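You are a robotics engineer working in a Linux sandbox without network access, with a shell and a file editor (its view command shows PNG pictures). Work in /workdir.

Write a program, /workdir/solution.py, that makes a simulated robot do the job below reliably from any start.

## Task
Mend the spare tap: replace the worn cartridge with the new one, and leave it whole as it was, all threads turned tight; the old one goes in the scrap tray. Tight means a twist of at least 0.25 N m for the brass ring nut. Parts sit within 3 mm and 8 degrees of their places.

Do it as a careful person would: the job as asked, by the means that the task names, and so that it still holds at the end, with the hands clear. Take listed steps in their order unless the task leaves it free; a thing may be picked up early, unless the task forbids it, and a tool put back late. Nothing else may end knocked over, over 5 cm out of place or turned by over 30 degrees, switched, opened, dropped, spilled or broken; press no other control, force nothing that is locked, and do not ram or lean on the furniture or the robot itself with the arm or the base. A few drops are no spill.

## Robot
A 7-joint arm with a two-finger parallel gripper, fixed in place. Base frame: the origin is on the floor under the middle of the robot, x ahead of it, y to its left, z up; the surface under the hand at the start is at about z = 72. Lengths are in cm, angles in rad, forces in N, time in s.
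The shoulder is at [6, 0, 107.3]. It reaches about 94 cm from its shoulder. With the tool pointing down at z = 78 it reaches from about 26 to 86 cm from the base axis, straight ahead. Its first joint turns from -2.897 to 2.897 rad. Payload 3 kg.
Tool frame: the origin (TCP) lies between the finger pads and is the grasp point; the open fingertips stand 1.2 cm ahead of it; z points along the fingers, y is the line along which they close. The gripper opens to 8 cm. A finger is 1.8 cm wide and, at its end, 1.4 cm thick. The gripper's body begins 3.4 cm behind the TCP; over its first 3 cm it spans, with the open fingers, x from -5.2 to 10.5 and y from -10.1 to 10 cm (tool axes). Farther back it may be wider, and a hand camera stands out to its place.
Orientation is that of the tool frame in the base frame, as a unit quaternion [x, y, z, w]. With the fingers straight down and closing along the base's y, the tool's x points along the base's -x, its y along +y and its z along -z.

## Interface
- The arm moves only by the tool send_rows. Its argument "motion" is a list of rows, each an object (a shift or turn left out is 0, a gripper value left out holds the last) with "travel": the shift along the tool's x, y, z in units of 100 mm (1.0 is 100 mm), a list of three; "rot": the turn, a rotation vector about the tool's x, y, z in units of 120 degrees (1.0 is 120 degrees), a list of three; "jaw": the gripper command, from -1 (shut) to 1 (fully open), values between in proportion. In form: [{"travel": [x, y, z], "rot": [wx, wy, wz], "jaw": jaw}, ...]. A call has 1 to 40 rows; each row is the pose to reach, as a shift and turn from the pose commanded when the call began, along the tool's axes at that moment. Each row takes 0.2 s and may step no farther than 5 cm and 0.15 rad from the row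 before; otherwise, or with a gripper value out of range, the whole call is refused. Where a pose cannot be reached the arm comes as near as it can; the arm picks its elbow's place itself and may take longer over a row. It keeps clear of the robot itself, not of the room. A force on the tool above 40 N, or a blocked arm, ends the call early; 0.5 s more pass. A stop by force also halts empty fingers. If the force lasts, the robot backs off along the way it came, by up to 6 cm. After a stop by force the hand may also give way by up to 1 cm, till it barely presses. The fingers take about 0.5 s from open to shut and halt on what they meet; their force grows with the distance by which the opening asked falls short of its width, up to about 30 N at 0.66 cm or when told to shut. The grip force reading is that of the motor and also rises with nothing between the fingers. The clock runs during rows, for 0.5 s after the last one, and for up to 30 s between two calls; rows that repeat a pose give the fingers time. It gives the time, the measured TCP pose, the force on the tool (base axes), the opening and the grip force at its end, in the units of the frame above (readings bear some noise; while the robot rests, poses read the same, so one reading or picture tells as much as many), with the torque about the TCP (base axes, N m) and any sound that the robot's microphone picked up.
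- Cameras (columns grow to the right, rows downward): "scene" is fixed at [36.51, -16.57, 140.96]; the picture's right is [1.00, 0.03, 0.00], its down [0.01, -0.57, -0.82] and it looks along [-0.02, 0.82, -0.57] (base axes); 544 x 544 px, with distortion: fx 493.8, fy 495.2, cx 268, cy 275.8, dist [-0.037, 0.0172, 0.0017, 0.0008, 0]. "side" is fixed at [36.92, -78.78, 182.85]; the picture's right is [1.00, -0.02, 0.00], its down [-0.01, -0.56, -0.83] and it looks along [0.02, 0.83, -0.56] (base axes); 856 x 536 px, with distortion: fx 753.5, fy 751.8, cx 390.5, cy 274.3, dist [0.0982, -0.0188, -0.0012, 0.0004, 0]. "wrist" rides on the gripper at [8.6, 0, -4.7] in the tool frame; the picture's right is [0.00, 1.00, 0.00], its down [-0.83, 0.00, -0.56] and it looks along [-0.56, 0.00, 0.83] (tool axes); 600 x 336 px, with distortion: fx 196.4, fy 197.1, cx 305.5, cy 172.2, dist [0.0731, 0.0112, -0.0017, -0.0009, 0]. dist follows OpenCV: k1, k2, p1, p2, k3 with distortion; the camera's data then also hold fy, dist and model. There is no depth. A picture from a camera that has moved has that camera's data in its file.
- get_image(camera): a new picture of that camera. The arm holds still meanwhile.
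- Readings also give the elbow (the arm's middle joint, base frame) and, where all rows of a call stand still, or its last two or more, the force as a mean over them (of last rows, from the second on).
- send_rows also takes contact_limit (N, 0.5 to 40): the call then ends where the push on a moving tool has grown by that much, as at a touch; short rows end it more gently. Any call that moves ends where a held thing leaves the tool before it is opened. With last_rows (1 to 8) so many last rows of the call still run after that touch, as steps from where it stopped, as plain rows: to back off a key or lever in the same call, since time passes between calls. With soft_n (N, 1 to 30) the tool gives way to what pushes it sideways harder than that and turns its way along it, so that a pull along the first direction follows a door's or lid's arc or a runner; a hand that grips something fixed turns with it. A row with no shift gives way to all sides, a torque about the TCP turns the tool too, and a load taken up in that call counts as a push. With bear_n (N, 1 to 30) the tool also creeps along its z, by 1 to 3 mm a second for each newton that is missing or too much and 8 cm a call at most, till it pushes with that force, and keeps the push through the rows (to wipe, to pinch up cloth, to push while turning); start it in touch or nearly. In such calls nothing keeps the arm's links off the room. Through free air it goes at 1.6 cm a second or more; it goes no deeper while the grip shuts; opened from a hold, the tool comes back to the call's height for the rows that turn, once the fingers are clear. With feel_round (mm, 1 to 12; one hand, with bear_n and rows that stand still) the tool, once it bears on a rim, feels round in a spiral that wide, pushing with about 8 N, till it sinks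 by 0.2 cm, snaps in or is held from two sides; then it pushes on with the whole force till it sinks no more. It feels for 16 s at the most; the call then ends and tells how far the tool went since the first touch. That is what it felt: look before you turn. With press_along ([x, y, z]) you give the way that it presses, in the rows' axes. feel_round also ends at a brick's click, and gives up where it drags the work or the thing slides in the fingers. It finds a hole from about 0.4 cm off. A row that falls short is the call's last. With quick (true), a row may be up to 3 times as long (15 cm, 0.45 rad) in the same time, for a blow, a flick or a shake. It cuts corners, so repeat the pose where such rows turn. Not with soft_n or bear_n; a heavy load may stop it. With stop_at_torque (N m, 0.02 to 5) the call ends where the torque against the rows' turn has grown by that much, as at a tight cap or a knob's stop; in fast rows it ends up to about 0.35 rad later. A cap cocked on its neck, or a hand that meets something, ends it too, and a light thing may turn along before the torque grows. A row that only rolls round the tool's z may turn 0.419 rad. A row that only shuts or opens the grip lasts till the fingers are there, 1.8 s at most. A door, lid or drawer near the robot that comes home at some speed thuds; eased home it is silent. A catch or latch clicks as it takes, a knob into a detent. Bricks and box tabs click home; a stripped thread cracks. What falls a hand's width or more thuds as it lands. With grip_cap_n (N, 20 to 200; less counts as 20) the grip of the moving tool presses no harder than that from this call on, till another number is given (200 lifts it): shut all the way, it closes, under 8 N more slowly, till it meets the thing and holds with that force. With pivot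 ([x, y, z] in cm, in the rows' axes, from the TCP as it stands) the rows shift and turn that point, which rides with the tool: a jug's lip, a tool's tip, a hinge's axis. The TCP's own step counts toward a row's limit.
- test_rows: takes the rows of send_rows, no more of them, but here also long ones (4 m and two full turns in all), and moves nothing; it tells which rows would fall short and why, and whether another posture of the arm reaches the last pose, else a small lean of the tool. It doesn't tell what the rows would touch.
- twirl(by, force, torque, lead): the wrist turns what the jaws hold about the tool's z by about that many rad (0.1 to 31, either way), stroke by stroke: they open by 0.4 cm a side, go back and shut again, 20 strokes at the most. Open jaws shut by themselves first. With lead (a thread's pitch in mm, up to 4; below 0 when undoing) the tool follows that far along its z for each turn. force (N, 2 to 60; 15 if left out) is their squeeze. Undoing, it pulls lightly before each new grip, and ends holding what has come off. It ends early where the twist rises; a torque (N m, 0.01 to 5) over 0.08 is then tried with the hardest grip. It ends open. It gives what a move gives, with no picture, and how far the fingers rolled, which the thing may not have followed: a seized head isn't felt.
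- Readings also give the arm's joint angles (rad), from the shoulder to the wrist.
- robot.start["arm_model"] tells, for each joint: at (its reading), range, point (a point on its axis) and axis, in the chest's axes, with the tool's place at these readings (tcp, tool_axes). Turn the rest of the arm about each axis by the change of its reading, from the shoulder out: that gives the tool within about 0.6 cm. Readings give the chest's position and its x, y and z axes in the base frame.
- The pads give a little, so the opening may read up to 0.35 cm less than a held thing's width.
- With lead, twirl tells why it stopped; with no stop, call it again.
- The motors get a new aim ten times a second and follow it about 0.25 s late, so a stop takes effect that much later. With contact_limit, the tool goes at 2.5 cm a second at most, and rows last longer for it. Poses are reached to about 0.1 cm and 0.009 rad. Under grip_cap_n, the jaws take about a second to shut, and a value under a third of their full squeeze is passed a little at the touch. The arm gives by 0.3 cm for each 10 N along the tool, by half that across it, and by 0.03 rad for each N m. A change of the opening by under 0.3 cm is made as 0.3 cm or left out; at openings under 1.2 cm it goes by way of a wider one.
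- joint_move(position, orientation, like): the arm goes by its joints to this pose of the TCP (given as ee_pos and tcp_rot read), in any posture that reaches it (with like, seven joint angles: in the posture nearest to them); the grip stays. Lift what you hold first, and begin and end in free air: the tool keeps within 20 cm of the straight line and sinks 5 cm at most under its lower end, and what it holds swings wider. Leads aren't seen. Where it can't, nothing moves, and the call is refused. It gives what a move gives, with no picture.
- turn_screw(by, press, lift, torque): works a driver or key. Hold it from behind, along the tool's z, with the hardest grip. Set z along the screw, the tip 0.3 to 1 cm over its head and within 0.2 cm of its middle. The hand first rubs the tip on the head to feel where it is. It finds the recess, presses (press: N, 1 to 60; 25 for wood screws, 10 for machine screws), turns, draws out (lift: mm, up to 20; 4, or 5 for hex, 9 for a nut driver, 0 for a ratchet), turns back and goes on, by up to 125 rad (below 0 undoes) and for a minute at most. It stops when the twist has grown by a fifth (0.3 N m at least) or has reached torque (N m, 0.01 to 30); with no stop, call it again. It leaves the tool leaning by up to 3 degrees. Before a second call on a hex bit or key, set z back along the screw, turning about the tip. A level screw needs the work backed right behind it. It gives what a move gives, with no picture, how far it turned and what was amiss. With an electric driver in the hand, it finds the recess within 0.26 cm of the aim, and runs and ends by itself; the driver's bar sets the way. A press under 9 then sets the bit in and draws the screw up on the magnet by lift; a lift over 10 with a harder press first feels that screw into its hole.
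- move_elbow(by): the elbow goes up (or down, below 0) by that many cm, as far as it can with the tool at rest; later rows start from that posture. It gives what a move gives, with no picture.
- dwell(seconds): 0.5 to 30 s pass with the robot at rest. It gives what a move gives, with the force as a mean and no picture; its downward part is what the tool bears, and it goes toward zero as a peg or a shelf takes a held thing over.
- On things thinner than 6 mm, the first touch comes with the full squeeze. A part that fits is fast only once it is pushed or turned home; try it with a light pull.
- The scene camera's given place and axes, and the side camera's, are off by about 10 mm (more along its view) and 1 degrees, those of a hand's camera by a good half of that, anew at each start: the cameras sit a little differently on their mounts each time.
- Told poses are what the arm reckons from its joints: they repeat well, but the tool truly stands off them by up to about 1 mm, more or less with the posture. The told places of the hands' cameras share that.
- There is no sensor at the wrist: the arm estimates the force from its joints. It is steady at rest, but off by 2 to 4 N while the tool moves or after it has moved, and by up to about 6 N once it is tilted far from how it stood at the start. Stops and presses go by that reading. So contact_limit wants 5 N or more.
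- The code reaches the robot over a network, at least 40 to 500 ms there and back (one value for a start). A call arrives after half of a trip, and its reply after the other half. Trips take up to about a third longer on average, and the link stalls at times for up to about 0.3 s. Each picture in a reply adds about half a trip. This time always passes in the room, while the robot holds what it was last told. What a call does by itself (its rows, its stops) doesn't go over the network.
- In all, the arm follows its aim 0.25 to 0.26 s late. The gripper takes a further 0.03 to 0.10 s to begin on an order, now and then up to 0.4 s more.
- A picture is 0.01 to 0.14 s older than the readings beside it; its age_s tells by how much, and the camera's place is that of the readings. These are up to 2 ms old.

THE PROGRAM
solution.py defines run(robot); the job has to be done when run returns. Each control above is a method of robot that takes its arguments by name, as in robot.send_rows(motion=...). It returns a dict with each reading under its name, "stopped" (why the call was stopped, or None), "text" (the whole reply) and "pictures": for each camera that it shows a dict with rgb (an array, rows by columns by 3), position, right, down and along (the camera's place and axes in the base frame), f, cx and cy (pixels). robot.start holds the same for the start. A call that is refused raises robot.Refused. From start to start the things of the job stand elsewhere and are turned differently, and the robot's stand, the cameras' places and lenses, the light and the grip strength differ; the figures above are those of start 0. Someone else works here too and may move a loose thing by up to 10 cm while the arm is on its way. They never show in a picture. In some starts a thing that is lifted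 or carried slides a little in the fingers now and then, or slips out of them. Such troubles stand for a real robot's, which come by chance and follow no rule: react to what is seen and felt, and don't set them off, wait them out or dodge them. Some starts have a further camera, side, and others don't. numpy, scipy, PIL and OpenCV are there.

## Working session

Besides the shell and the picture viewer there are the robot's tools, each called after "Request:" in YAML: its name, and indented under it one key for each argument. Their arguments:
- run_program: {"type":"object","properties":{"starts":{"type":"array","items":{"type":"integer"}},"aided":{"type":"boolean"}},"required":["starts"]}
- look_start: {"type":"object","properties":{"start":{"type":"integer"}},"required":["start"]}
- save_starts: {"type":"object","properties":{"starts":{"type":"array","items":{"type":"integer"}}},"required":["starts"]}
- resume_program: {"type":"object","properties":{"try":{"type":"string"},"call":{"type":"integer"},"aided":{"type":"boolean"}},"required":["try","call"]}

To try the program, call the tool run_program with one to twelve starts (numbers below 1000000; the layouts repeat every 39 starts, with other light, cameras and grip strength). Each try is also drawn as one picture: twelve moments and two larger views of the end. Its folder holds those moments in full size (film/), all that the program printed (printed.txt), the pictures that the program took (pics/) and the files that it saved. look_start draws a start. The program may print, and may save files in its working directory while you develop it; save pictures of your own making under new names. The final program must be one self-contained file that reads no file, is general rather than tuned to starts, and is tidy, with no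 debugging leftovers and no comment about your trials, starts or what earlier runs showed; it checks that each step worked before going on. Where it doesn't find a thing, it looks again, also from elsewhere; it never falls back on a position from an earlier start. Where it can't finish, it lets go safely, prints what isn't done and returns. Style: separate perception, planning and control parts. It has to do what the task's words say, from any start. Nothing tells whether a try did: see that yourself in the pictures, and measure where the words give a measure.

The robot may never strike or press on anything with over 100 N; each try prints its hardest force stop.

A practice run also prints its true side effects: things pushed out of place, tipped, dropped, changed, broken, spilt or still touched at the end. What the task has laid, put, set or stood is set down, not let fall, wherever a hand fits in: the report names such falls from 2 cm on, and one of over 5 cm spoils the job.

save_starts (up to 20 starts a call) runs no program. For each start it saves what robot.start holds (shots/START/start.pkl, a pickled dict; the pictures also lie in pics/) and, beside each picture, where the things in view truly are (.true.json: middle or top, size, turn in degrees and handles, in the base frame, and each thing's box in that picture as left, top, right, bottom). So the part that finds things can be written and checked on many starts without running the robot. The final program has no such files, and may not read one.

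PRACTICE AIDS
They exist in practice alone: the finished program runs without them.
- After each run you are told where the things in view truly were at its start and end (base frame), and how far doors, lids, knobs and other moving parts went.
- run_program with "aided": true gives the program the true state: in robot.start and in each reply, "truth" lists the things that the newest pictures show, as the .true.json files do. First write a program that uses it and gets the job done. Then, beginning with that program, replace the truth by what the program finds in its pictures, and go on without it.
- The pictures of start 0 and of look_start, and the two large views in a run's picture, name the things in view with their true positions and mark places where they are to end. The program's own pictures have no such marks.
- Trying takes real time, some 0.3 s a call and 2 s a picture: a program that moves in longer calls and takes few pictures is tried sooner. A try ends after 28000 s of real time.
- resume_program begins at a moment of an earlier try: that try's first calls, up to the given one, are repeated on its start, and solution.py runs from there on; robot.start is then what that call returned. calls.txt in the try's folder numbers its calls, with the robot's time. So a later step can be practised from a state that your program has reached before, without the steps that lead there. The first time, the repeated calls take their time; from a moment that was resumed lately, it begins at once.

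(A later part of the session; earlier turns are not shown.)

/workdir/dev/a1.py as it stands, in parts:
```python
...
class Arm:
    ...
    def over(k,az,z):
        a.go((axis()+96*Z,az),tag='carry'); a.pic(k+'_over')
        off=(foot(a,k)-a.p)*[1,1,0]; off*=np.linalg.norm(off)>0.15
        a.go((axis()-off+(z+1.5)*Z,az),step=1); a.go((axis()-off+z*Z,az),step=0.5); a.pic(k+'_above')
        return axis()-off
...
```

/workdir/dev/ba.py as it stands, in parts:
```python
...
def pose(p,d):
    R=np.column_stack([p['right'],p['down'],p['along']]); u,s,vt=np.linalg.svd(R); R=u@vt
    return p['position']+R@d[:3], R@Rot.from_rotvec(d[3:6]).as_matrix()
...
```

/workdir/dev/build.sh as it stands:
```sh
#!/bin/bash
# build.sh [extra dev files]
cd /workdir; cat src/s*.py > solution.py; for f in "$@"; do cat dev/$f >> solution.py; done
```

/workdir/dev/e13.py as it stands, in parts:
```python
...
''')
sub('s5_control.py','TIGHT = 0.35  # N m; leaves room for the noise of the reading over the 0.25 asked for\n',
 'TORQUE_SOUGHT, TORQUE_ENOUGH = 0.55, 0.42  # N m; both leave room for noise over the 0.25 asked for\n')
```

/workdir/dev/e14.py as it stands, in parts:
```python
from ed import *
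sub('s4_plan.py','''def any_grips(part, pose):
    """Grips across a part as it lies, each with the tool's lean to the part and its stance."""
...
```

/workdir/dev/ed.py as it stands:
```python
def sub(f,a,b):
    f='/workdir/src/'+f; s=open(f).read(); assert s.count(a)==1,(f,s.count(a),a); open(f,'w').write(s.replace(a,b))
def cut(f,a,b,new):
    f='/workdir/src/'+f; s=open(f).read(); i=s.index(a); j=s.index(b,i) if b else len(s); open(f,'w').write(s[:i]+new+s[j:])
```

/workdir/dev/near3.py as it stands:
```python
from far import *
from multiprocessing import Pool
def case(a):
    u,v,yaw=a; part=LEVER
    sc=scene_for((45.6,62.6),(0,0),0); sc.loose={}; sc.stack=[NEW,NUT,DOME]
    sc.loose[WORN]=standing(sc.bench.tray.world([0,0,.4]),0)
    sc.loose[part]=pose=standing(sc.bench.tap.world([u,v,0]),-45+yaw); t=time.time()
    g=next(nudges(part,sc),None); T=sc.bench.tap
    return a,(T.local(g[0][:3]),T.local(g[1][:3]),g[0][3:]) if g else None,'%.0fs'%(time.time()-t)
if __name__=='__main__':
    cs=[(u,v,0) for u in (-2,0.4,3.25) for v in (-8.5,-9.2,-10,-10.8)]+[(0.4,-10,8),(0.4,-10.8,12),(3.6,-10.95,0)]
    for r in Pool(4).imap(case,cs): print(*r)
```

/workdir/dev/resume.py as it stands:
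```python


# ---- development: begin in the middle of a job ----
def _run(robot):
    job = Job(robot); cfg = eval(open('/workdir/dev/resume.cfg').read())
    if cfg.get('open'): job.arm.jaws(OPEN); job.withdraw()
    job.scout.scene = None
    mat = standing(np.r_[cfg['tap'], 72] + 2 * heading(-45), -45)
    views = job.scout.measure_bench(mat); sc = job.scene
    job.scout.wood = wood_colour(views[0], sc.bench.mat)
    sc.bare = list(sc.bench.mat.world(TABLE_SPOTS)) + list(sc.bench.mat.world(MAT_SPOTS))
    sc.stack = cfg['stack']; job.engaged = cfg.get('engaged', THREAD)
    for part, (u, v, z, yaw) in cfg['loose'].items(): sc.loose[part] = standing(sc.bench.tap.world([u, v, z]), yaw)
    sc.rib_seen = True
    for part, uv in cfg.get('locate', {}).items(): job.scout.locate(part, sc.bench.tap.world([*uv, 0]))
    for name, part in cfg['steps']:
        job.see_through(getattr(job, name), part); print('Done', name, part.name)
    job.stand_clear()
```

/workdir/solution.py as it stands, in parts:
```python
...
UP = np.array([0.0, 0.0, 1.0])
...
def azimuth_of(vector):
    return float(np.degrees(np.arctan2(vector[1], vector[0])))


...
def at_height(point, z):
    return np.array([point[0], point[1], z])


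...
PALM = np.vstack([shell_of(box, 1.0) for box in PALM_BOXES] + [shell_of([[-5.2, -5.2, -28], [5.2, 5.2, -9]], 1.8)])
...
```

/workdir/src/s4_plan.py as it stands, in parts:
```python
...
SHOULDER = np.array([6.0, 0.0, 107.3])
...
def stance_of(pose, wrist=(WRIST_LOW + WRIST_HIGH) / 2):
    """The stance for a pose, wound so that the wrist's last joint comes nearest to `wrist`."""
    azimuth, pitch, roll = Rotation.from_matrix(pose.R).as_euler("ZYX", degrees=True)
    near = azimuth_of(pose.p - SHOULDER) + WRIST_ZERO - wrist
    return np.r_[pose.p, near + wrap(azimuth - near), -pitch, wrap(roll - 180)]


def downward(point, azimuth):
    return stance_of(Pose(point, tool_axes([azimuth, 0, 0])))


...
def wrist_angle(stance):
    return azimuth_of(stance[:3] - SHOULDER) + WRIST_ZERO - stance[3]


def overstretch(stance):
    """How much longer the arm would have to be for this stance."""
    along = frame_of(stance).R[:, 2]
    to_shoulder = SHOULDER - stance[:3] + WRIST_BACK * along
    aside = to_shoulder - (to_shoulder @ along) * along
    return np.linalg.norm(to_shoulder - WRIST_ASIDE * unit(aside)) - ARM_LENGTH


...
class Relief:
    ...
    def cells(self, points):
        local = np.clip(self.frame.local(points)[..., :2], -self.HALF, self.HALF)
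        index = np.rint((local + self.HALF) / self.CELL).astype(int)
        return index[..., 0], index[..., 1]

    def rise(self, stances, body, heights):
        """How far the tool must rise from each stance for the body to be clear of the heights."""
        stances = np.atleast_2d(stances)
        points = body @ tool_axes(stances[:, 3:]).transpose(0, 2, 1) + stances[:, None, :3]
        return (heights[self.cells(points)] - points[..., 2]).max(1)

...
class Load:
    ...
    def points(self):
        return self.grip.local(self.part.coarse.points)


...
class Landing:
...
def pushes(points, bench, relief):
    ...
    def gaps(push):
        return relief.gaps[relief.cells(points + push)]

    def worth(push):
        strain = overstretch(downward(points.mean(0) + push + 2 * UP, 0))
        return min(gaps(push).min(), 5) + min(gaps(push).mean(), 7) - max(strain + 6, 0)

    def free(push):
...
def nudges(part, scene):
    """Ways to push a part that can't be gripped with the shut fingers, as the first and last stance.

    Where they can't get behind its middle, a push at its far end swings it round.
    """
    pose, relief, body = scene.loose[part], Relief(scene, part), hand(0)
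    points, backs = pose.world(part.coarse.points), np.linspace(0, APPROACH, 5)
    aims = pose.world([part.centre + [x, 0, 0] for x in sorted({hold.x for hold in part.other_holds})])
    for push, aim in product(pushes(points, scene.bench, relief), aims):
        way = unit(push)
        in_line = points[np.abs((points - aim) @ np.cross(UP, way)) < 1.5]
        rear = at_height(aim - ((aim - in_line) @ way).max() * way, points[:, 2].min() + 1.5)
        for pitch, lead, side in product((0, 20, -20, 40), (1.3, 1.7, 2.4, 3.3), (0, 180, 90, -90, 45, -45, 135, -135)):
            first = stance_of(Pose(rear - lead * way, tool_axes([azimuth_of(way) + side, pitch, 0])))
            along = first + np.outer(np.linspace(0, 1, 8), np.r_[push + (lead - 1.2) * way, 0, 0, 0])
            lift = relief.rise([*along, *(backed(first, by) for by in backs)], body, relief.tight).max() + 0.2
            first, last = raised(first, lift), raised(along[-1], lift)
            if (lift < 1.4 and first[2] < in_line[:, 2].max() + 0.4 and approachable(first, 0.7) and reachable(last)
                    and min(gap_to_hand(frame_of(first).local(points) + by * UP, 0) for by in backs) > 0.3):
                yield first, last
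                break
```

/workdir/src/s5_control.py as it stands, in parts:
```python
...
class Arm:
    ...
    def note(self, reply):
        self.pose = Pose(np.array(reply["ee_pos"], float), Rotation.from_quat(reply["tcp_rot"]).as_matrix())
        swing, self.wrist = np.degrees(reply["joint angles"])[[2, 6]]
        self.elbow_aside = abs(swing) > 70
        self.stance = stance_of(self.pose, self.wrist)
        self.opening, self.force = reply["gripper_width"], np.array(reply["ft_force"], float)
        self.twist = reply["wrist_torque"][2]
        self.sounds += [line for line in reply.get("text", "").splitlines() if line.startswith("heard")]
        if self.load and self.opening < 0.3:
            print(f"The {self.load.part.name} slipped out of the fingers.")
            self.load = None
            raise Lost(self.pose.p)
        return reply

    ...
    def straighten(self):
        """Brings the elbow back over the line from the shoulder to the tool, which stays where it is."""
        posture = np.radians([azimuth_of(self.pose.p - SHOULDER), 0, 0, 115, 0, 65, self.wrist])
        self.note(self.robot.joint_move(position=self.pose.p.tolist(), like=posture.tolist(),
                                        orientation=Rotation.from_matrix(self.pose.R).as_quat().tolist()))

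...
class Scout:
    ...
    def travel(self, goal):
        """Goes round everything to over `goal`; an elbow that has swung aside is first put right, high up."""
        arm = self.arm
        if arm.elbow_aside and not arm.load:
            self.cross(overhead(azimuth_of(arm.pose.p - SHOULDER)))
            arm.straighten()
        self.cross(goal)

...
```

```bash
cd /workdir && dev/build.sh; for s in 1037 1040 1043; do r=runs/087_start$s; echo == $s; L=$(grep -n "DROP" $r/log.txt | tail -1 | cut -d: -f1); tail -n +$L $r/log.txt | grep "DROP\|feel<\|## locate\|close_on" | cut -c1-170 | head -12; done; echo; tail -32 runs/087_start1043/log.txt | grep -v " pic " | cut -c1-200 | head -26
```

```text
== 1037
      !!!! DROP lever at [ 0.14 -8.68 17.24]
      ## locate lever at [ 0.64 -8.53  0.01] yaw -45 tilt 0 | err [ 0.45 -0.52 -0.04] yaw 1 tilt 0 rib True 5.3s
246 t496 feel<nudge<stand_up          n13 [-4.88 -8.63 74.63] [225 -20   0] q3 -0 q7 38 F[-1 -1  2] w 0.00    
247 t498 feel<nudge<stand_up          n14 [-3.   -8.58 74.71] [225 -20   0] q3 0 q7 37 F[-1 -1  0] w 0.00   stopped in row 7: the force on the tool changed by as much a 
      ## locate lever at [ 1.11 -8.41  0.01] yaw -45 tilt 0 | err [ 0.23 -0.2  -0.04] yaw 2 tilt 0 rib True 5.2s
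260 t557 feel<nudge<stand_up          n13 [-4.39 -8.46 74.69] [225 -20   0] q3 -0 q7 39 F[-1 -1  2] w 0.00    
261 t561 feel<nudge<stand_up          n14 [ 0.06 -8.45 74.92] [225 -20   0] q3 1 q7 36 F[-2  0  0] w 0.00   stopped in row 14: the force on the tool changed by as much  
      ## locate lever at [ 4.23 -8.33  0.01] yaw -46 tilt 0 | err [ 0.14 -0.2  -0.04] yaw 1 tilt 0 rib True 4.3s
      ## locate lever at [ 4.37 -8.34  0.01] yaw -46 tilt 0 | err [ 0.23 -0.31 -0.04] yaw 1 tilt 0 rib True 3.9s
      ## locate lever at [ 4.33 -8.4   0.01] yaw -45 tilt 0 | err [ 0.19 -0.29 -0.04] yaw 2 tilt 0 rib True 3.7s
      ## locate lever at [ 4.22 -8.36  0.01] yaw -46 tilt 0 | err [ 0.12 -0.21 -0.04] yaw 1 tilt 0 rib True 3.7s
      ## locate lever at [ 4.26 -8.36  0.01] yaw -46 tilt 0 | err [ 0.15 -0.24 -0.04] yaw 1 tilt 0 rib True 6.0s
== 1040
      !!!! DROP lever at [-0.   -7.49 17.65]
      ## locate lever at [ 0.42 -8.52  0.01] yaw -36 tilt 0 | err [ 0.16 -0.32 -0.04] yaw 0 tilt 0 rib True 5.2s
265 t566 feel<nudge<stand_up          n13 [-5.16 -8.45 74.68] [225 -20   0] q3 -3 q7 34 F[-1  0  2] w 0.00    
266 t570 feel<nudge<stand_up          n14 [-0.07 -8.52 74.9 ] [225 -20   0] q3 -3 q7 31 F[-4  2  8] w 0.00    
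      ## locate lever at [ 3.79 -8.56  0.01] yaw -33 tilt 0 | err [ 0.02 -0.2  -0.04] yaw 1 tilt 0 rib True 5.1s
      ## locate lever at [ 3.81 -8.56  0.01] yaw -33 tilt 0 | err [ 0.04 -0.19 -0.04] yaw 1 tilt 0 rib True 4.8s
      ## locate lever at [ 3.78 -8.54  0.01] yaw -33 tilt 0 | err [ 0.02 -0.18 -0.04] yaw 1 tilt 0 rib True 3.8s
      ## locate lever at [ 3.81 -8.55  0.01] yaw -33 tilt 0 | err [ 0.04 -0.2  -0.04] yaw 1 tilt 0 rib True 3.8s
      ## locate lever at [ 3.86 -8.55  0.01] yaw -33 tilt 0 | err [ 0.08 -0.23 -0.04] yaw 1 tilt 0 rib True 5.1s
      ## locate lever at [ 3.82 -8.55  0.01] yaw -33 tilt 0 | err [ 0.06 -0.2  -0.04] yaw 1 tilt 0 rib True 5.0s
      ## locate lever at [ 3.83 -8.52  0.01] yaw -33 tilt 0 | err [ 0.07 -0.19 -0.04] yaw 1 tilt 0 rib True 4.3s
      ## locate lever at [ 3.84 -8.57  0.01] yaw -33 tilt 0 | err [ 0.06 -0.22 -0.04] yaw 1 tilt 0 rib True 5.4s
== 1043
      !!!! DROP lever at [ 0.02 -7.19 17.83]
      ## locate lever at [ 0.23 -9.7   0.77] yaw -40 tilt 21 | err [ 0.06 -0.1   0.14] yaw -0 tilt 23 rib True 5.3s
210 t464 feel<nudge<stand_up          n13 [-4.82 -8.11 74.65] [210 -20   0] q3 -12 q7 65 F[ 0 -3 -1] w 0.00    
211 t467 feel<nudge<stand_up          n14 [ 0.12 -9.33 74.71] [210 -20   0] q3 -14 q7 62 F[ 0  0 -2] w 0.00    
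      ## locate lever at [  3.54 -10.21   0.84] yaw -28 tilt 22 | err [-0.05 -0.03  0.12] yaw 0 tilt 24 rib True 4.6s
      ## locate lever at [  3.54 -10.17   0.86] yaw -28 tilt 23 | err [-0.03 -0.02  0.08] yaw 0 tilt 24 rib True 5.1s
      ## locate lever at [  3.57 -10.22   0.82] yaw -28 tilt 22 | err [-0.02 -0.03  0.13] yaw -0 tilt 24 rib True 5.3s
242 t600 feel<pick<carry              n8 [  4.22 -10.16  75.43] [184 -15 -17] q3 8 q7 29 F[ 0  0 -2] w 5.77    
243 t601 jaws<close_on<pick           n3 [  4.17 -10.13  75.38] [184 -15 -17] q3 8 q7 29 F[-1  1 -1] w 4.33    
245 t608 feel<land<carry              n8 [  0.04 -19.5   75.39] [225 -30   0] q3 -17 q7 21 F[-1  0 -1] w 4.33 off[-0.3   0.04  0.14] tilt 1   ['out of reach, approached a

      ## find_again support 5.1 moved [-0.65 -0.03  0.  ]
      ## confirm lever at [  3.57 -10.22   0.82] yaw -28 tilt 22 | err [-0.02 -0.03  0.13] yaw -0 tilt 24 0.3s
242 t600 feel<pick<carry              n8 [  4.22 -10.16  75.43] [184 -15 -17] q3 8 q7 29 F[ 0  0 -2] w 5.77    
243 t601 jaws<close_on<pick           n3 [  4.17 -10.13  75.38] [184 -15 -17] q3 8 q7 29 F[-1  1 -1] w 4.33    
244 t607 travel<land<carry            n25 [  0.11 -19.53  76.78] [225 -30   0] q3 -14 q7 17 F[ 1  0 -1] w 4.33 off[-0.33  0.11  0.15] tilt 1   
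245 t608 feel<land<carry              n8 [  0.04 -19.5   75.39] [225 -30   0] q3 -17 q7 21 F[-1  0 -1] w 4.33 off[-0.3   0.04  0.14] tilt 1   ['out of reach, approached as far as the arm can: row 5 (r
246 t610 jaws<let_go<land             n3 [  0.04 -19.5   75.4 ] [225 -30   0] q3 -17 q7 21 F[-1  0  0] w 7.55    
      ## set_aside LOST [33.85 39.63 74.57]
      ## install LOST [33.85 39.63 74.57]
247 t611 withdraw<recover<see_through n5 [  0.06 -22.98  81.48] [225 -30   0] q3 -21 q7 16 F[ 0 -1  0] w 7.55    
248 t613 jaws<withdraw<recover        n3 [  0.05 -22.98  81.47] [225 -30   0] q3 -21 q7 16 F[ 0 -1  0] w 7.99    
249 t617 travel<look_round<locate     n20 [  0.1  -22.97  95.47] [225 -17   0] q3 21 q7 -153 F[-1  1 -2] w 7.99    ['out of reach, approached as far as the arm can: row 7 (row 7: joint 5, 6 at its end
250 t618 travel<look_round<locate     n3 [  0.13 -23.07  95.98] [225 -17   0] q3 24 q7 -153 F[ 0  0 -2] w 7.99    ['out of reach, approached as far as the arm can: row 1 (row 1: joint 5, 6 at its end 
251 t619 travel<look_round<locate     n15 [  0.17 -23.11  96.19] [225 -17   0] q3 25 q7 -153 F[ 0  1 -2] w 7.99    ['out of reach, approached as far as the arm can: row 1 (row 1: joint 5, 6 at its end
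252 t620 travel<look_round<locate     n3 [  0.18 -23.15  96.77] [225 -18   0] q3 28 q7 -153 F[ 1  0 -3] w 7.99    ['out of reach, approached as far as the arm can: row 1 (row 1: joint 5, 6 at its end 
253 t621 travel<look_round<locate     n15 [  0.15 -23.19  97.04] [225 -19   0] q3 28 q7 -153 F[ 0  0 -2] w 7.99    ['out of reach, approached as far as the arm can: row 1 (row 1: joint 5, 6 at its end
254 t622 travel<look_round<locate     n3 [  0.18 -23.2   98.54] [225 -20  -1] q3 43 q7 -153 F[-1 -1 -1] w 7.99    ['out of reach, approached as far as the arm can: row 2 (row 2: joint 5, 6 at its end 
255 t623 jaws<let_go<stand_clear      n3 [  0.16 -23.2   98.52] [225 -20  -1] q3 43 q7 -153 F[-1 -1 -1] w 7.99    
256 t624 withdraw<stand_clear<run     n5 [  0.18 -23.52  99.56] [225 -21  -1] q3 56 q7 -153 F[ 2  0 -1] w 7.99    ['out of reach, approached as far as the arm can: row 1 (row 1: joint 5, 6 at its end 
257 t625 travel<stand_clear<run       n6 [  0.21 -23.5   99.66] [225 -21  -1] q3 57 q7 -153 F[ 1  0 -1] w 7.99    ['out of reach, approached as far as the arm can: row 1 (row 1: joint 5, 6 at its end 
258 t626 travel<stand_clear<run       n3 [  0.17 -23.51  99.65] [225 -21  -1] q3 57 q7 -153 F[ 1  0 -1] w 7.99    ['out of reach, approached as far as the arm can: row 1 (row 1: joint 5, 6 at its end 
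259 t626 travel<stand_clear<run       n7 [  0.11 -23.59  99.81] [225 -22  -1] q3 57 q7 -153 F[ 1  0 -2] w 7.99    ['out of reach, approached as far as the arm can: row 1 (row 1: joint 5, 6 at its end 
260 t627 travel<stand_clear<run       n3 [  0.12 -23.58  99.82] [225 -22  -1] q3 57 q7 -153 F[ 1  0 -2] w 7.99    ['out of reach, approached as far as the arm can: row 1 (row 1: joint 5, 6 at its end 
261 t628 travel<stand_clear<run       n8 [  0.12 -23.58  99.82] [225 -22  -1] q3 57 q7 -153 F[ 1  0 -2] w 7.99    ['out of reach, approached as far as the arm can: row 1 (row 1: joint 5, 6 at its end 
262 t629 travel<stand_clear<run       n3 [  0.14 -23.59  99.91] [225 -22  -1] q3 58 q7 -153 F[ 1  0 -2] w 7.99    ['out of reach, approached as far as the arm can: row 1 (row 1: joint 5, 6 at its end 
{'name': 'chrome lever', 'centre': [38.0, 40.3, 74.2], 'size': [12.5, 4.4, 4.3], 'yaw': 7.0, 'tilt': 0, 'foot_top_z': [72.0, 76.3]}
```

```bash
cd /workdir/dev && python - <<'E'
from ed import *
f='s4_plan.py'
sub(f,'''        strain = overstretch(downward(points.mean(0) + push + 2 * UP, 0))
        return min(gaps(push).min(), 5) + min(gaps(push).mean(), 7) - max(strain + 6, 0)
''','''        over = [downward(points.mean(0) + push + 2 * UP, azimuth) for azimuth in range(0, 360, 15)]
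        room = (relief.rise(over, PALM, relief.tight) <= 0).mean()
        return min(gaps(push).min(), 5) + min(gaps(push).mean(), 7) + 15 * room - max(overstretch(over[0]) + 6, 0)
''')
sub(f,'''        rear = at_height(aim - ((aim - in_line) @ way).max() * way, points[:, 2].min() + 1.5)
''','''        behind = (aim - in_line) @ way
        underside = in_line[behind > behind.max() - 0.5, 2].min()
        rear = at_height(aim - behind.max() * way, max(points[:, 2].min() + 1.5, underside - 0.5))
''')
f='s5_control.py'
sub(f,'''        swing, self.wrist = np.degrees(reply["joint angles"])[[2, 6]]
        self.elbow_aside = abs(swing) > 70
''','''        swing, flip, self.wrist = np.degrees(reply["joint angles"])[[2, 4, 6]]
        self.contorted = abs(swing) > 70 or abs(flip) > 150
''')
sub(f,'''        """Brings the elbow back over the line from the shoulder to the tool, which stays where it is."""
        posture = np.radians([azimuth_of(self.pose.p - SHOULDER), 0, 0, 115, 0, 65, self.wrist])
''','''        """Brings the elbow and the wrist back in line between the shoulder and the tool, which stays where it is."""
        posture = np.radians([azimuth_of(self.pose.p - SHOULDER), 0, 0, 115, 0, 65, wrist_angle(stance_of(self.pose))])
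''')
sub(f,'''an elbow that has swung aside is first put right, high up."""''','''a contorted arm is first put right, high up."""''')
s=open('/workdir/src/'+f).read().replace('elbow_aside','contorted'); open('/workdir/src/'+f,'w').write(s)
E
./build.sh; awk 'length>120' ../solution.py; grep -n elbow_aside ../src/* ; sed -i 's/cs=.*/cs=[(u,v,0) for u in (-2,0.4,3.25) for v in (-8.4,-9.2,-10,-10.8)]+[(0.4,-10,8),(0.4,-8.5,9),(3.8,-8.55,12),(4.3,-8.35,0)]/' near3.py; OMP_NUM_THREADS=1 python near3.py
```

```text
(-2, -8.4, 0) (array([11.6, -8.4,  3.2]), array([ 0.5, -8.4,  3.2]), array([225., -20.,   0.])) 32s
(-2, -9.2, 0) (array([10.5, -7.9,  4.3]), array([  0.6, -10.5,   4.3]), array([240., -20.,  -0.])) 22s
(-2, -10, 0) (array([ 8.8, -7.7,  3.4]), array([  4.2, -12.3,   3.4]), array([225.,   0.,   0.])) 2s
(-2, -10.8, 0) (array([10.1, -8.7,  4.1]), array([  3.8, -12.3,   4.1]), array([255., -20.,  -0.])) 2s
(0.4, -8.4, 0) (array([14. , -8.4,  3.2]), array([ 2.9, -8.4,  3.2]), array([225., -20.,   0.])) 43s
(0.4, -9.2, 0) (array([12.9, -7.9,  4.1]), array([  3. , -10.5,   4.1]), array([240., -20.,  -0.])) 28s
(0.4, -10, 0) (array([11.2, -7.7,  4.1]), array([  6.6, -12.3,   4.1]), array([225.,   0.,   0.])) 2s
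(0.4, -10.8, 0) (array([ 8.9, -7.8,  1.4]), array([  4.6, -12.1,   1.4]), array([225.,   0.,   0.])) 1s
(3.25, -8.4, 0) (array([14.1, -6.1,  4.1]), array([  7.3, -12.8,   4.1]), array([225., -20.,   0.])) 2s
(3.25, -9.2, 0) (array([13.3, -6.7,  3.8]), array([  6.8, -13.1,   3.8]), array([225., -20.,   0.])) 4s
(3.25, -10, 0) (array([13.3, -7.5,  4.1]), array([  9. , -11.8,   4.1]), array([225.,   0.,   0.])) 1s
(3.25, -10.8, 0) (array([10.1, -7.9,  2.2]), array([  5.8, -12.2,   2.2]), array([225.,   0.,   0.])) 1s
(0.4, -10, 8) (array([12.9, -7.7,  4.1]), array([ 5.9, -9.6,  4.1]), array([240., -20.,  -0.])) 30s
(0.4, -8.5, 9) (array([12.2, -8.5,  3.2]), array([ 2.7, -8.5,  3.2]), array([225., -20.,   0.])) 35s
(3.8, -8.55, 12) None 34s
(4.3, -8.35, 0) (array([14.3, -5.8,  4.1]), array([  7.9, -12.3,   4.1]), array([225., -20.,   0.])) 1s
```

```bash
cd /workdir && for s in 1037 1040 1043; do grep -A2 "DROP lever" runs/087_start$s/log.txt | tail -1 | cut -c1-60; done; echo "dict(open=True, tap=[47.7,67.5], stack=[NEW,NUT,DOME], loose={WORN:(21.5,-6,0.4,0)}, locate={LEVER:(0,-9)}, steps=[('install',LEVER)])" > dev/resume.cfg; dev/build.sh proxy.py resume.py
```

```text
233 t440 travel<insert<install        n3 [ 0.15 -7.2  90.76]
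252 t510 travel<insert<install        n3 [-0.01 -6.48 92.03]
197 t407 travel<insert<install        n3 [-0.02 -6.39 92.31]
```

Request:
resume_program:
  try: "087_start1037"
  call: 233
  aided: true

```text
start 1037: the program crashed; ended at 1658 s after 288 calls; force stops 1, the hardest at 40 N; side effects: none; picture: runs/088_start1037/film.png
truly, at the start (base frame, cm): new cartridge middle [33.0, 76.2, 76.5], turned -20.0 degrees; chrome dome middle [47.7, 67.5, 85.5], turned -45.0 degrees; chrome lever middle [50.6, 64.7, 89.0], turned -45.0 degrees; scrap tray top [58.7, 48.1, 73.4], turned -45.0 degrees
truly, at the end (base frame, cm): new cartridge middle [48.6, 67.6, 85.7], turned -49.0 degrees; chrome dome middle [48.6, 67.7, 85.5], turned -50.0 degrees; chrome lever middle [44.7, 58.8, 75.2], turned -46.0 degrees; worn cartridge middle [58.9, 48.1, 76.9], turned 0.0 degrees; scrap tray top [58.7, 48.1, 73.4], turned -45.0 degrees; spare tap middle [52.0, 63.7, 79.3], turned -50.0 degrees; green work board middle [49.2, 66.1, 72.5], turned -45.0 degrees; scrap tray middle [58.7, 48.1, 74.1], turned -45.0 degrees; tap leaflet middle [72.0, 83.9, 85.3], turned -47.0 degrees
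Traceback (most recent call last):
  File "solution.py", line 1803, in run
    try: _run(PX)
         ~~~~^^^^
  File "solution.py", line 1830, in _run
    job.see_through(getattr(job, name), part); print('Done', name, part.name)
    ~~~~~~~~~~~~~~~^^^^^^^^^^^^^^^^^^^^^^^^^^
  File "solution.py", line 1809, in _see_through
    try: return _st(self, *a)
                ~~~^^^^^^^^^^
  File "solution.py", line 1415, in see_through
    raise Trouble(f"the {part.name} would not go where it should")
<run_path>.Trouble: the lever would not go where it should
```

Request:
resume_program:
  try: "087_start1040"
  call: 252
  aided: true

```text
start 1040: the program ran to its end; ended at 678 s after 69 calls; force stops 0; side effects: none; picture: runs/089_start1040/film.png
truly, at the start (base frame, cm): new cartridge middle [35.4, 78.5, 76.5], turned -152.0 degrees; chrome dome middle [47.7, 67.5, 85.5], turned -45.0 degrees; chrome lever middle [50.6, 64.7, 89.0], turned -45.0 degrees; scrap tray top [58.7, 48.1, 73.4], turned -45.0 degrees
truly, at the end (base frame, cm): new cartridge middle [47.6, 67.5, 85.7], turned -44.0 degrees; chrome dome middle [47.7, 67.6, 85.5], turned 144.0 degrees; chrome lever middle [50.6, 64.7, 89.0], turned -45.0 degrees; worn cartridge middle [58.7, 48.1, 76.9], turned 0.0 degrees; scrap tray top [58.7, 48.1, 73.4], turned -45.0 degrees; spare tap middle [51.4, 63.9, 79.3], turned -45.0 degrees; green work board middle [49.2, 66.1, 72.5], turned -45.0 degrees; scrap tray middle [58.7, 48.1, 74.1], turned -45.0 degrees
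Done install lever
```

```bash
cd /workdir && for r in runs/088_start1037 runs/089_start1040; do echo == $r; grep "feel<\|## locate\|close_on" $r/log.txt | cut -c1-170 | head -16; done
```

```text
== runs/088_start1037
      ## locate lever at [4.89 2.93 5.06] yaw -48 tilt 15 | err [9.11 2.49 5.55] yaw -2 tilt 0 rib True 8.6s
      ## locate lever at [5.76 3.24 8.06] yaw -46 tilt 143 | err [10.42  1.4   6.56] yaw -0 tilt 0 rib True 3.9s
 36 t571 feel<nudge<stand_up          n13 [19.42  2.02 83.66] [210   0   0] q3 8 q7 18 F[ 0 -2  2] w 0.00    
 37 t573 feel<nudge<stand_up          n29 [17.76  2.57 83.82] [210   0   0] q3 8 q7 19 F[ 2 -1  1] w 0.00   stopped in row 8: the force on the tool changed by as much a 
      ## locate lever at [5.57 3.25 8.04] yaw -46 tilt 140 | err [10.38  1.67  6.71] yaw 0 tilt 0 rib True 7.7s
 56 t641 feel<nudge<stand_up          n13 [18.22  2.35 83.71] [210   0   0] q3 4 q7 16 F[-1  0  1] w 0.00    
 57 t643 feel<nudge<stand_up          n27 [17.69  2.51 83.83] [210   0   0] q3 3 q7 17 F[1 0 1] w 0.00   stopped in row 5: the force on the tool changed by as much a 
      ## locate lever at [6.24 3.07 5.26] yaw -48 tilt 20 | err [10.06  1.85  6.03] yaw -2 tilt 0 rib True 7.6s
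      ## locate lever at [2.77 4.31 8.06] yaw -45 tilt 144 | err [8.69 3.88 6.45] yaw 1 tilt 0 rib True 3.9s
      ## locate lever at [3.43 4.06 8.06] yaw -46 tilt 144 | err [9.11 3.36 6.49] yaw -0 tilt 0 rib True 3.9s
      ## locate lever at [3.27 4.21 8.06] yaw -46 tilt 144 | err [9.04 3.51 6.43] yaw 0 tilt 0 rib True 3.9s
      ## locate lever at [3.   4.18 8.06] yaw -46 tilt 144 | err [8.83 3.68 6.43] yaw 0 tilt 0 rib True 4.4s
      ## locate lever at [3.3  4.06 8.06] yaw -44 tilt 144 | err [9.01 3.45 6.47] yaw 2 tilt 0 rib True 4.6s
      ## locate lever at [3.26 4.08 8.06] yaw -44 tilt 144 | err [8.98 3.47 6.48] yaw 2 tilt 0 rib True 4.3s
      ## locate lever at [3.15 4.14 8.06] yaw -44 tilt 144 | err [8.92 3.57 6.44] yaw 2 tilt 0 rib True 4.3s
      ## locate lever at [3.38 4.14 8.06] yaw -44 tilt 143 | err [9.08 3.4  6.49] yaw 2 tilt 0 rib True 4.1s
== runs/089_start1040
      ## locate lever at [ 0.21 -8.55  0.01] yaw -36 tilt 0 | err [-0.03 -0.2  -0.04] yaw -0 tilt 0 rib True 3.7s
 23 t585 feel<nudge<stand_up          n13 [11.97 -8.58 76.2 ] [225 -20   0] q3 2 q7 20 F[0 1 2] w 0.00    
 24 t591 feel<nudge<stand_up          n25 [ 2.81 -8.81 76.27] [225 -20   0] q3 -1 q7 28 F[-3 -1  3] w 0.00   stopped in row 25: the force on the tool changed by as much  
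      ## locate lever at [-7.21 -8.08  0.01] yaw -39 tilt 0 | err [ 0.02 -0.19 -0.04] yaw 0 tilt 0 rib True 3.8s
 41 t627 feel<pick<carry              n9 [-7.22 -8.03 74.83] [171   0   0] q3 0 q7 74 F[-4 -1  2] w 7.50    
 42 t628 jaws<close_on<pick           n3 [-7.22 -8.03 74.85] [171   0   0] q3 0 q7 74 F[-1 -1  4] w 4.38    
 44 t634 feel<land<carry              n10 [-10.95 -19.49  73.86] [225   0   0] q3 10 q7 36 F[0 2 1] w 4.38 off[0.03 0.07 0.08] tilt 0  stopped in row 8: the force on the 
 57 t651 feel<pick<install            n9 [-10.86 -19.52  73.78] [195   0   0] q3 7 q7 63 F[-2  0  1] w 7.48    
 58 t652 jaws<close_on<pick           n3 [-10.86 -19.53  73.77] [195   0   0] q3 7 q7 63 F[-1 -1  0] w 4.38    
 60 t660 feel<insert<install          n15 [-0.01  0.05 88.73] [135   0   0] q3 -3 q7 103 F[-2  0  0] w 4.38 off[ 0.06 -0.02  0.02] tilt 0  stopped in row 14: the force on
```

```bash
cd /workdir && dev/build.sh; r=runs/088_start1037; sed -n 1,32p $r/log.txt | grep -v "measure_bench" | cut -c1-170; grep -n "passed its limit\|40 N\|above" $r/log.txt | cut -c1-220 | head -3; grep "look_round support" runs/087_start1037/log.txt | tail -22 | head -4; python - <<'E'
import cv2,glob,numpy as np
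fs=sorted(glob.glob('/workdir/runs/088_start1037/p00[5-7]_*.png'))
ims=[cv2.resize(cv2.imread(f)[20:250,130:480],None,fx=1.7,fy=1.7,interpolation=cv2.INTER_CUBIC) for f in fs]
cv2.imwrite('/workdir/dev/v1037.png',np.hstack(ims))
E
```

```text
  1 t441 jaws<_run<run                n3 [42.88 62.39 90.76] [314   0   0] q3 25 q7 -65 F[ 1 -1 -1] w 7.99    
  2 t443 withdraw<_run<run            n5 [42.86 62.44 97.74] [314   0   0] q3 26 q7 -66 F[0 0 0] w 7.99    
 13 t462 travel<look_round<locate     n7 [ 0.05 -8.99 95.46] [161   0   0] q3 4 q7 81 F[ 1 -1 -1] w 7.99    
 14     pic p005_look_round
 15 t467 travel<look_round<locate     n19 [-0.05 -8.99 95.5 ] [281   0   0] q3 22 q7 -32 F[-1  0  0] w 7.99    
 16     pic p006_look_round
 17 t471 travel<look_round<locate     n19 [ 0.07 -8.97 95.51] [401   0   0] q3 42 q7 -144 F[0 0 0] w 7.99    
 18     pic p007_look_round
      ## look_round support 8.5 tilt 0 4.5s
 19 t478 travel<look_round<locate     n6 [ 7.14  4.77 95.44] [393   0   0] q3 33 q7 -152 F[-2 -1  0] w 7.99    
 20     pic p008_look_round
 21 t482 travel<look_round<locate     n19 [ 7.16  4.88 95.62] [273   0   0] q3 18 q7 -35 F[-1 -1  1] w 7.99    
 22     pic p009_look_round
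 23 t486 travel<look_round<locate     n19 [ 7.16  4.83 95.4 ] [153   0   0] q3 3 q7 81 F[1 0 0] w 7.99    
 24     pic p010_look_round
      ## look_round support 14.7 tilt 15 4.1s
      ## locate lever at [4.89 2.93 5.06] yaw -48 tilt 15 | err [9.11 2.49 5.55] yaw -2 tilt 0 rib True 8.6s
      ## clear_away [] False LOST? 0.0s
      ## clear_away [] False LOST? 0.0s
      ## set_aside LOST [51.09 64.21 79.99]
      ## install LOST [51.09 64.21 79.99]
 25 t518 withdraw<recover<see_through n5 [  7.34   4.06 102.45] [153   0   0] q3 3 q7 80 F[ 1 -1  0] w 7.99    
265:177 t1227 feel<nudge<stand_up          n13 [16.44  2.83 86.33] [210   0   0] q3 -6 q7 14 F[ 1 -1  0] w 0.00   stopped in row 9: the force on the tool passed its limit at  
      ## look_round support 17.7 tilt 0 5.3s
      ## look_round support 21.9 tilt 0 5.2s
      ## look_round support 22.3 tilt 0 4.3s
      ## look_round support 22.2 tilt 0 3.9s
```

View /workdir/dev/v1037.png

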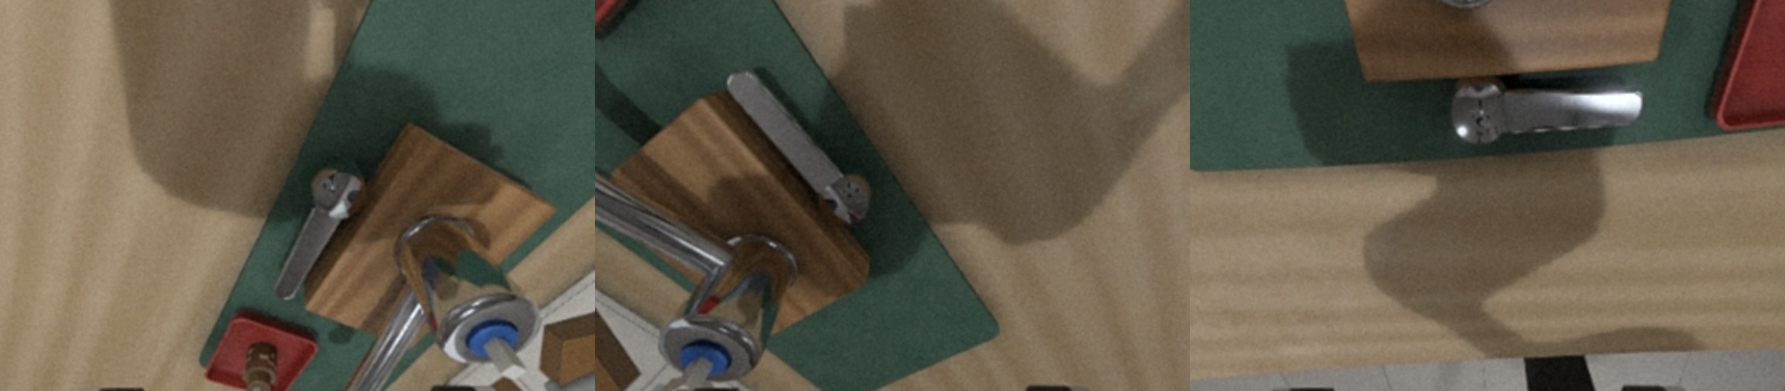

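```bash
cd /workdir && cat src/s3_parts.py
```

```text
class Bench:
    """Where the mat, the tap's block and the tray stand."""

    def __init__(self, mat, block, tray):
        self.mat, self.block, self.tray = mat, block, tray

    @property
    def tap(self):
        return Pose(self.block.world(TAP_ON_BLOCK), self.block.R)

    def within(self, points, margin=0.0):
        """Whether points lie over the stretch of table in front of the leaflet, by this margin."""
        return (np.abs(self.mat.local(points)[..., :2] - WORK_MIDDLE) < WORK_HALF - margin).all(-1)

    def ground(self, points, margin=0.0):
        """Height of what lies under the points, with every step widened by `margin`."""
        height = np.where(MAT.inset(self.mat.local(points)) > -margin, MAT_Z, TABLE_Z)
        in_tray = TRAY.inset(self.tray.local(points))
        height = np.where(in_tray > -margin, MAT_Z + TRAY.height, height)
        height = np.where(in_tray > TRAY_WALL + margin, TRAY_FLOOR_Z, height)
        return np.where(BLOCK.inset(self.block.local(points)) > -margin, BLOCK_TOP_Z, height)


@dataclass
class Sighting:
    """A part's pose as fitted to views, with its mark and the area of it that they bear out."""

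    part: Part
    pose: Pose
    mark: float
    support: float

    @property
    def credible(self):
        return self.support > (0.3 if blends_in(self.part, self.pose) else 1.5)


def blends_in(part, pose):
    """The worn cartridge has the colour of the block; on it, little but its stem stands out."""
    return part is WORN and pose.world(part.centre)[2] > BLOCK_TOP_Z


def covered(view, solids):
    """Mask of the pixels that these convex clouds of points cover."""
    mask = np.zeros(view.redness.shape, np.uint8)
    for points in solids:
        points = points[view.pose.local(points)[:, 2] > 1.0]
        if len(points) > 2:
            cv2.fillConvexPoly(mask, cv2.convexHull(np.rint(view.project(points)).astype(np.int32)), 1)
    return cv2.dilate(mask, np.ones((3, 3))) > 0


def wood_colour(view, mat):
    """Redness and blueness of the table in front of the mat."""
    pixels = view.project(mat.world(lattice(span(24, 2), [-14, -16, -18], [0])))
    return np.median(lookup(np.dstack([view.redness, view.blueness]), pixels[view.shows(pixels)]), 0)


def is_bare(views, wood, spot):
    """Whether some view shows nothing but table round this spot."""
    for view in views:
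        pixels = view.project(spot + lattice(span(4, 1), span(4, 1), [0]))
        colours = lookup(np.dstack([view.redness, view.blueness]), pixels)
        if view.shows(pixels).all() and (np.abs(colours - wood).max(1) < 0.12).mean() > 0.95:
            return True
    return False


def grade_colours(view, wood, bench, fixtures, others):
    """Notes in the view how well each pixel fits each material, from -1 to 1.

    Colours are taken relative to `wood`, that of the table. The `fixtures` and the `others` among
    the parts are masked wherever they could be mistaken for a material.
    """
    cm = view.focal[0] / (view.pose.p[2] - TABLE_Z)
    red, blue = view.redness - wood[0], view.blueness - wood[1]
    lit = soft(view.rgb[..., 1] - 22, 8)
    grey = soft(blue - 0.1, 0.04) * soft(0.42 - blue, 0.08) * soft(red + 0.27, 0.05) * soft(0.06 - red, 0.05)
    wide = cv2.morphologyEx((grey > 0.3).astype(np.uint8), cv2.MORPH_OPEN, np.ones(disc(6 * cm).shape))
    grey = grey * (1 - cv2.dilate(wide, disc(cm)))
    scale = soft(-red - 0.05, 0.02) * soft(red + 0.2, 0.05) * soft(0.17 - blue, 0.04)
    brown = soft(red - 0.05, 0.03) * soft(0.35 - red, 0.05) * soft(blue + 0.3, 0.05)
    brown = np.where(covered(view, [bench.block.world(BLOCK.corners())]), 0.5, brown)
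    brown = cv2.medianBlur(np.maximum(brown, scale).astype(np.float32), 3)
    brown = cv2.morphologyEx(brown, cv2.MORPH_CLOSE, disc(0.7 * cm))
    grades = {"chrome": (2 * grey - 1) * lit, "white": 2 * grey * lit - 1, "brown": 2 * brown - 1,
              "brass": 2 * soft(-blue - 0.28, 0.08) - 1, "blue": 2 * soft(blue - 0.42, 0.12) - 1}
    fixed, loose = covered(view, fixtures + view.fingers), covered(view, others)
    masks = {"blue": False, "brass": fixed | (loose & (grades["brass"] < 0))}
    view.grades = {name: np.where(masks.get(name, fixed | loose), -0.2, grade).astype(np.float32)
                   for name, grade in grades.items()}


def agreement(skin, views, places, turns):
    """For many poses: the area of a part whose colour the views bear out, and its area in sight.

    Chrome counts only where it mirrors what is above it; elsewhere it looks like the table.
    """
    points, normals, turns = (a.astype(np.float32) for a in (skin.points, skin.normals, turns))
    world = points @ turns.transpose(0, 2, 1) + places[:, None].astype(np.float32)
    open_upwards = turns[:, 2, 2:] < 0
    support = area = 0.0
    for view in views:
        eye = np.einsum("nij,ni->nj", turns, view.pose.p - places).astype(np.float32)
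        sight = unit(eye[:, None] - points)
        facing = np.einsum("nki,ki->nk", sight, normals)
        weight = np.maximum(facing, 0) * skin.clear(sight) * skin.weight * (~skin.inner | open_upwards)
        if "chrome" in skin.materials:
            mirrored = 2 * facing * (turns[:, 2] @ normals.T) - np.einsum("nki,ni->nk", sight, turns[:, 2])
            weight = weight * soft(mirrored + 2 * skin.inner, 0.2)
        pixels = view.project(world)
        for index, name in enumerate(skin.materials):
            made_of = skin.material == index
            support = support + (weight[:, made_of] * lookup(view.grades[name], pixels[:, made_of])).sum(1)
        area = area + weight.sum(1)
    return support / len(views), area / len(views)


def settle(skin, bench, places, turns):
    """The places, raised or lowered till the part rests on what is under it."""
    world = skin.points @ turns.transpose(0, 2, 1) + places[:, None]
    return places + UP * (bench.ground(world, -0.4) - world[..., 2]).max(1)[:, None]


def climb(rate, middles, turns, shift, twist, rounds, brood=24):
    """Improves each of some poses by trying ever smaller random changes; the best comes first."""
    dice = np.random.default_rng(0)
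    each = np.arange(len(middles))
    for scale in np.geomspace(1, 0.12, rounds):
        change = dice.normal(size=(len(each), brood, 6)) * scale * np.r_[shift, np.radians(twist)]
        change *= dice.random(change.shape) < 0.6
        change[:, 0] = 0
        moved = middles[:, None] + change[..., :3]
        twists = Rotation.from_rotvec(change[..., 3:].reshape(-1, 3)).as_matrix()
        turned = twists.reshape(-1, brood, 3, 3) @ turns[:, None]
        marks = rate(moved.reshape(-1, 3), turned.reshape(-1, 3, 3)).reshape(-1, brood)
        pick = marks.argmax(1)
        middles, turns, marks = moved[each, pick], turned[each, pick], marks[each, pick]
    order = np.argsort(-marks)
    return middles[order], turns[order]


def spots(part, views, bench, around, reach, count):
    """The likeliest places for the middle of a part, from where the views show its colour."""
    steps = span(reach, 0.5)
    cells = lattice(steps, steps, [0.0]) + at_height(around, 0)
    cells[:, 2] = bench.ground(cells) + 2.2
    plan = np.mean([lookup(v.grades[part.fine.materials[0]], v.project(cells)) for v in views], 0)
    plan = np.where(bench.within(cells), plan, -1.0).reshape(len(steps), -1)
    plan = cv2.filter2D(plan, -1, disc(9) / disc(9).sum(), borderType=cv2.BORDER_CONSTANT).ravel()
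    found = []
    for _ in range(count):
        found.append(cells[plan.argmax()])
        plan[np.linalg.norm(cells[:, :2] - found[-1][:2], axis=1) < 3.0] = -np.inf
    return np.array(found)


def fit_pose(part, views, bench, middles, turns, twist):
    """The resting pose that the views bear out best, starting from the given ones.

    A dome looks much the same from both ends, so it pays for surface that isn't borne out.
    """
    def places(skin, middles, turns):
        return settle(skin, bench, middles - turns @ part.centre, turns)

    def rater(skin):
        def rate(middles, turns):
            support, area = agreement(skin, views, places(skin, middles, turns), turns)
            return support - area / 3 if part is DOME else support
        return rate

    rough, exact = rater(part.coarse), rater(part.fine)
    marks = np.concatenate([rough(middles[i:i + 500], turns[i:i + 500]) for i in range(0, len(turns), 500)])
    chosen = []
    for i in np.argsort(-marks):
        apart = np.linalg.norm(middles[chosen] - middles[i], axis=1)
        apart += 4 * np.linalg.norm(turns[chosen] - turns[i], axis=(1, 2))
        if len(chosen) < 12 and (apart > 2.5).all():
            chosen.append(i)
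    middles, turns = climb(rough, middles[chosen], turns[chosen], [0.8, 0.8, 0], twist, 12)
    middles, turns = climb(exact, middles[:2], turns[:2], [0.15, 0.15, 0], np.divide(twist, 4), 8)
    place = places(part.fine, middles[:1], turns[:1])
    support = agreement(part.fine, views, place, turns[:1])[0]
    return Sighting(part, Pose(place[0], turns[0]), exact(middles[:1], turns[:1])[0], support[0])


def find_among(part, views, bench, middles, turns, twist):
    """Fits a part, starting from every one of these middles with every one of these turns."""
    return fit_pose(part, views, bench, np.repeat(middles, len(turns), 0), np.tile(turns, (len(middles), 1, 1)), twist)


def find_upright(part, views, bench, around, reach):
    yaws = turn(UP, np.arange(0, 360, 15.0) if part.keyed else [0.0])
    return find_among(part, views, bench, spots(part, views, bench, around, reach, 4), yaws, [0, 0, 12 * part.keyed])


def find_fallen(part, views, bench, around, reach):
    leans = [(azimuth, tilt) for tilt in np.arange(0, 181, 22.5)
             for azimuth in np.linspace(0, 360, 1 + int(15 * np.sin(np.radians(tilt))), endpoint=False)]
    rolls = np.arange(0, 360, 20.0 if part is LEVER else 60.0) if part.keyed else [0.0]
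    turns = Rotation.from_euler("ZYZ", [(*lean, roll) for lean in leans for roll in rolls], degrees=True)
    return find_among(part, views, bench, spots(part, views, bench, around, reach, 3), turns.as_matrix(), [14, 14, 14])


def find_part(part, views, bench, around, reach):
    """A part in any attitude; it is taken to stand upright unless the views speak against that."""
    upright, fallen = (find(part, views, bench, around, reach) for find in (find_upright, find_fallen))
    if fallen.pose.tilt < 10 or upright.mark > fallen.mark - 0.08 * abs(fallen.mark):
        return upright
    return fallen


def find_again(part, view, bench, pose):
    """A part near the pose that it is thought to have."""
    return fit_pose(part, [view], bench, pose.world([part.centre]), pose.R[None], [0, 0, 6 * (part is LEVER)])


def find_rib(views, foot):
    """Azimuth of the pale rib on the upright blue cartridge, or None if no view shows it."""
    azimuths = np.arange(0, 360, 2.0)
    out = turn(UP, azimuths)[:, :, 0]
    points = foot + 1.9 * out[:, None] + np.outer(np.linspace(0.7, 2.9, 8), UP)
    pale = weight = 0.0
    for view in views:
        pixels = view.project(points)
        colour = lookup(view.rgb, pixels)
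        bright = np.log(colour[..., 0] + 6).mean(1)
        facing = np.maximum(out @ unit(view.pose.p - foot - 2 * UP) - 0.1, 0) * view.shows(pixels).all(1)
        pale = pale + facing * (bright - np.maximum(np.roll(bright, 10), np.roll(bright, -10)))
        weight = weight + facing
    pale = gaussian_filter1d(pale / (weight + 0.05), 1.5, mode="wrap")
    return azimuths[pale.argmax()] if pale.max() > 0.33 else None
```

```bash
cd /workdir/dev && python - <<'E'
from ed import *
f='s4_plan.py'
sub(f,'''        for pitch, lead, side in product((0, 20, -20, 40), (1.3, 1.7, 2.4, 3.3), (0, 180, 90, -90, 45, -45, 135, -135)):
''','''        leads = [lead for lead in (1.3, 1.7, 2.4, 3.3) if relief.tight[relief.cells(rear - lead * way)] < rear[2]]
        for pitch, lead, side in product((0, 20, -20, 40), leads, (0, 180, 90, -90, 45, -45, 135, -135)):
''')
E
./build.sh; awk 'length>120' ../solution.py; OMP_NUM_THREADS=1 python near3.py | cut -c1-150; ./build.sh proxy.py drop3.py
```

```text
(-2, -8.4, 0) (array([11.6, -8.4,  3.2]), array([ 0.5, -8.4,  3.2]), array([225., -20.,   0.])) 2s
(-2, -9.2, 0) (array([10.5, -7.9,  4.3]), array([  0.6, -10.5,   4.3]), array([240., -20.,  -0.])) 3s
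(-2, -10, 0) (array([ 8.8, -7.7,  3.4]), array([  4.2, -12.3,   3.4]), array([225.,   0.,   0.])) 1s
(-2, -10.8, 0) (array([10.1, -8.7,  4.1]), array([  3.8, -12.3,   4.1]), array([255., -20.,  -0.])) 2s
(0.4, -8.4, 0) (array([14. , -8.4,  3.2]), array([ 2.9, -8.4,  3.2]), array([225., -20.,   0.])) 9s
(0.4, -9.2, 0) (array([12.9, -7.9,  4.1]), array([  3. , -10.5,   4.1]), array([240., -20.,  -0.])) 7s
(0.4, -10, 0) (array([11.2, -7.7,  4.1]), array([  6.6, -12.3,   4.1]), array([225.,   0.,   0.])) 1s
(0.4, -10.8, 0) (array([ 8.9, -7.8,  1.4]), array([  4.6, -12.1,   1.4]), array([225.,   0.,   0.])) 1s
(3.25, -8.4, 0) (array([14.1, -6.1,  4.1]), array([  7.3, -12.8,   4.1]), array([225., -20.,   0.])) 1s
(3.25, -9.2, 0) (array([13.3, -6.7,  3.8]), array([  6.8, -13.1,   3.8]), array([225., -20.,   0.])) 2s
(3.25, -10, 0) (array([13.3, -7.5,  4.1]), array([  9. , -11.8,   4.1]), array([225.,   0.,   0.])) 1s
(3.25, -10.8, 0) (array([10.1, -7.9,  2.2]), array([  5.8, -12.2,   2.2]), array([225.,   0.,   0.])) 1s
(0.4, -10, 8) (array([12.9, -7.7,  4.1]), array([ 5.9, -9.6,  4.1]), array([240., -20.,  -0.])) 9s
(0.4, -8.5, 9) (array([12.2, -8.5,  3.2]), array([ 2.7, -8.5,  3.2]), array([225., -20.,   0.])) 8s
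(3.8, -8.55, 12) None 14s
(4.3, -8.35, 0) (array([14.3, -5.8,  4.1]), array([  7.9, -12.3,   4.1]), array([225., -20.,   0.])) 1s
```

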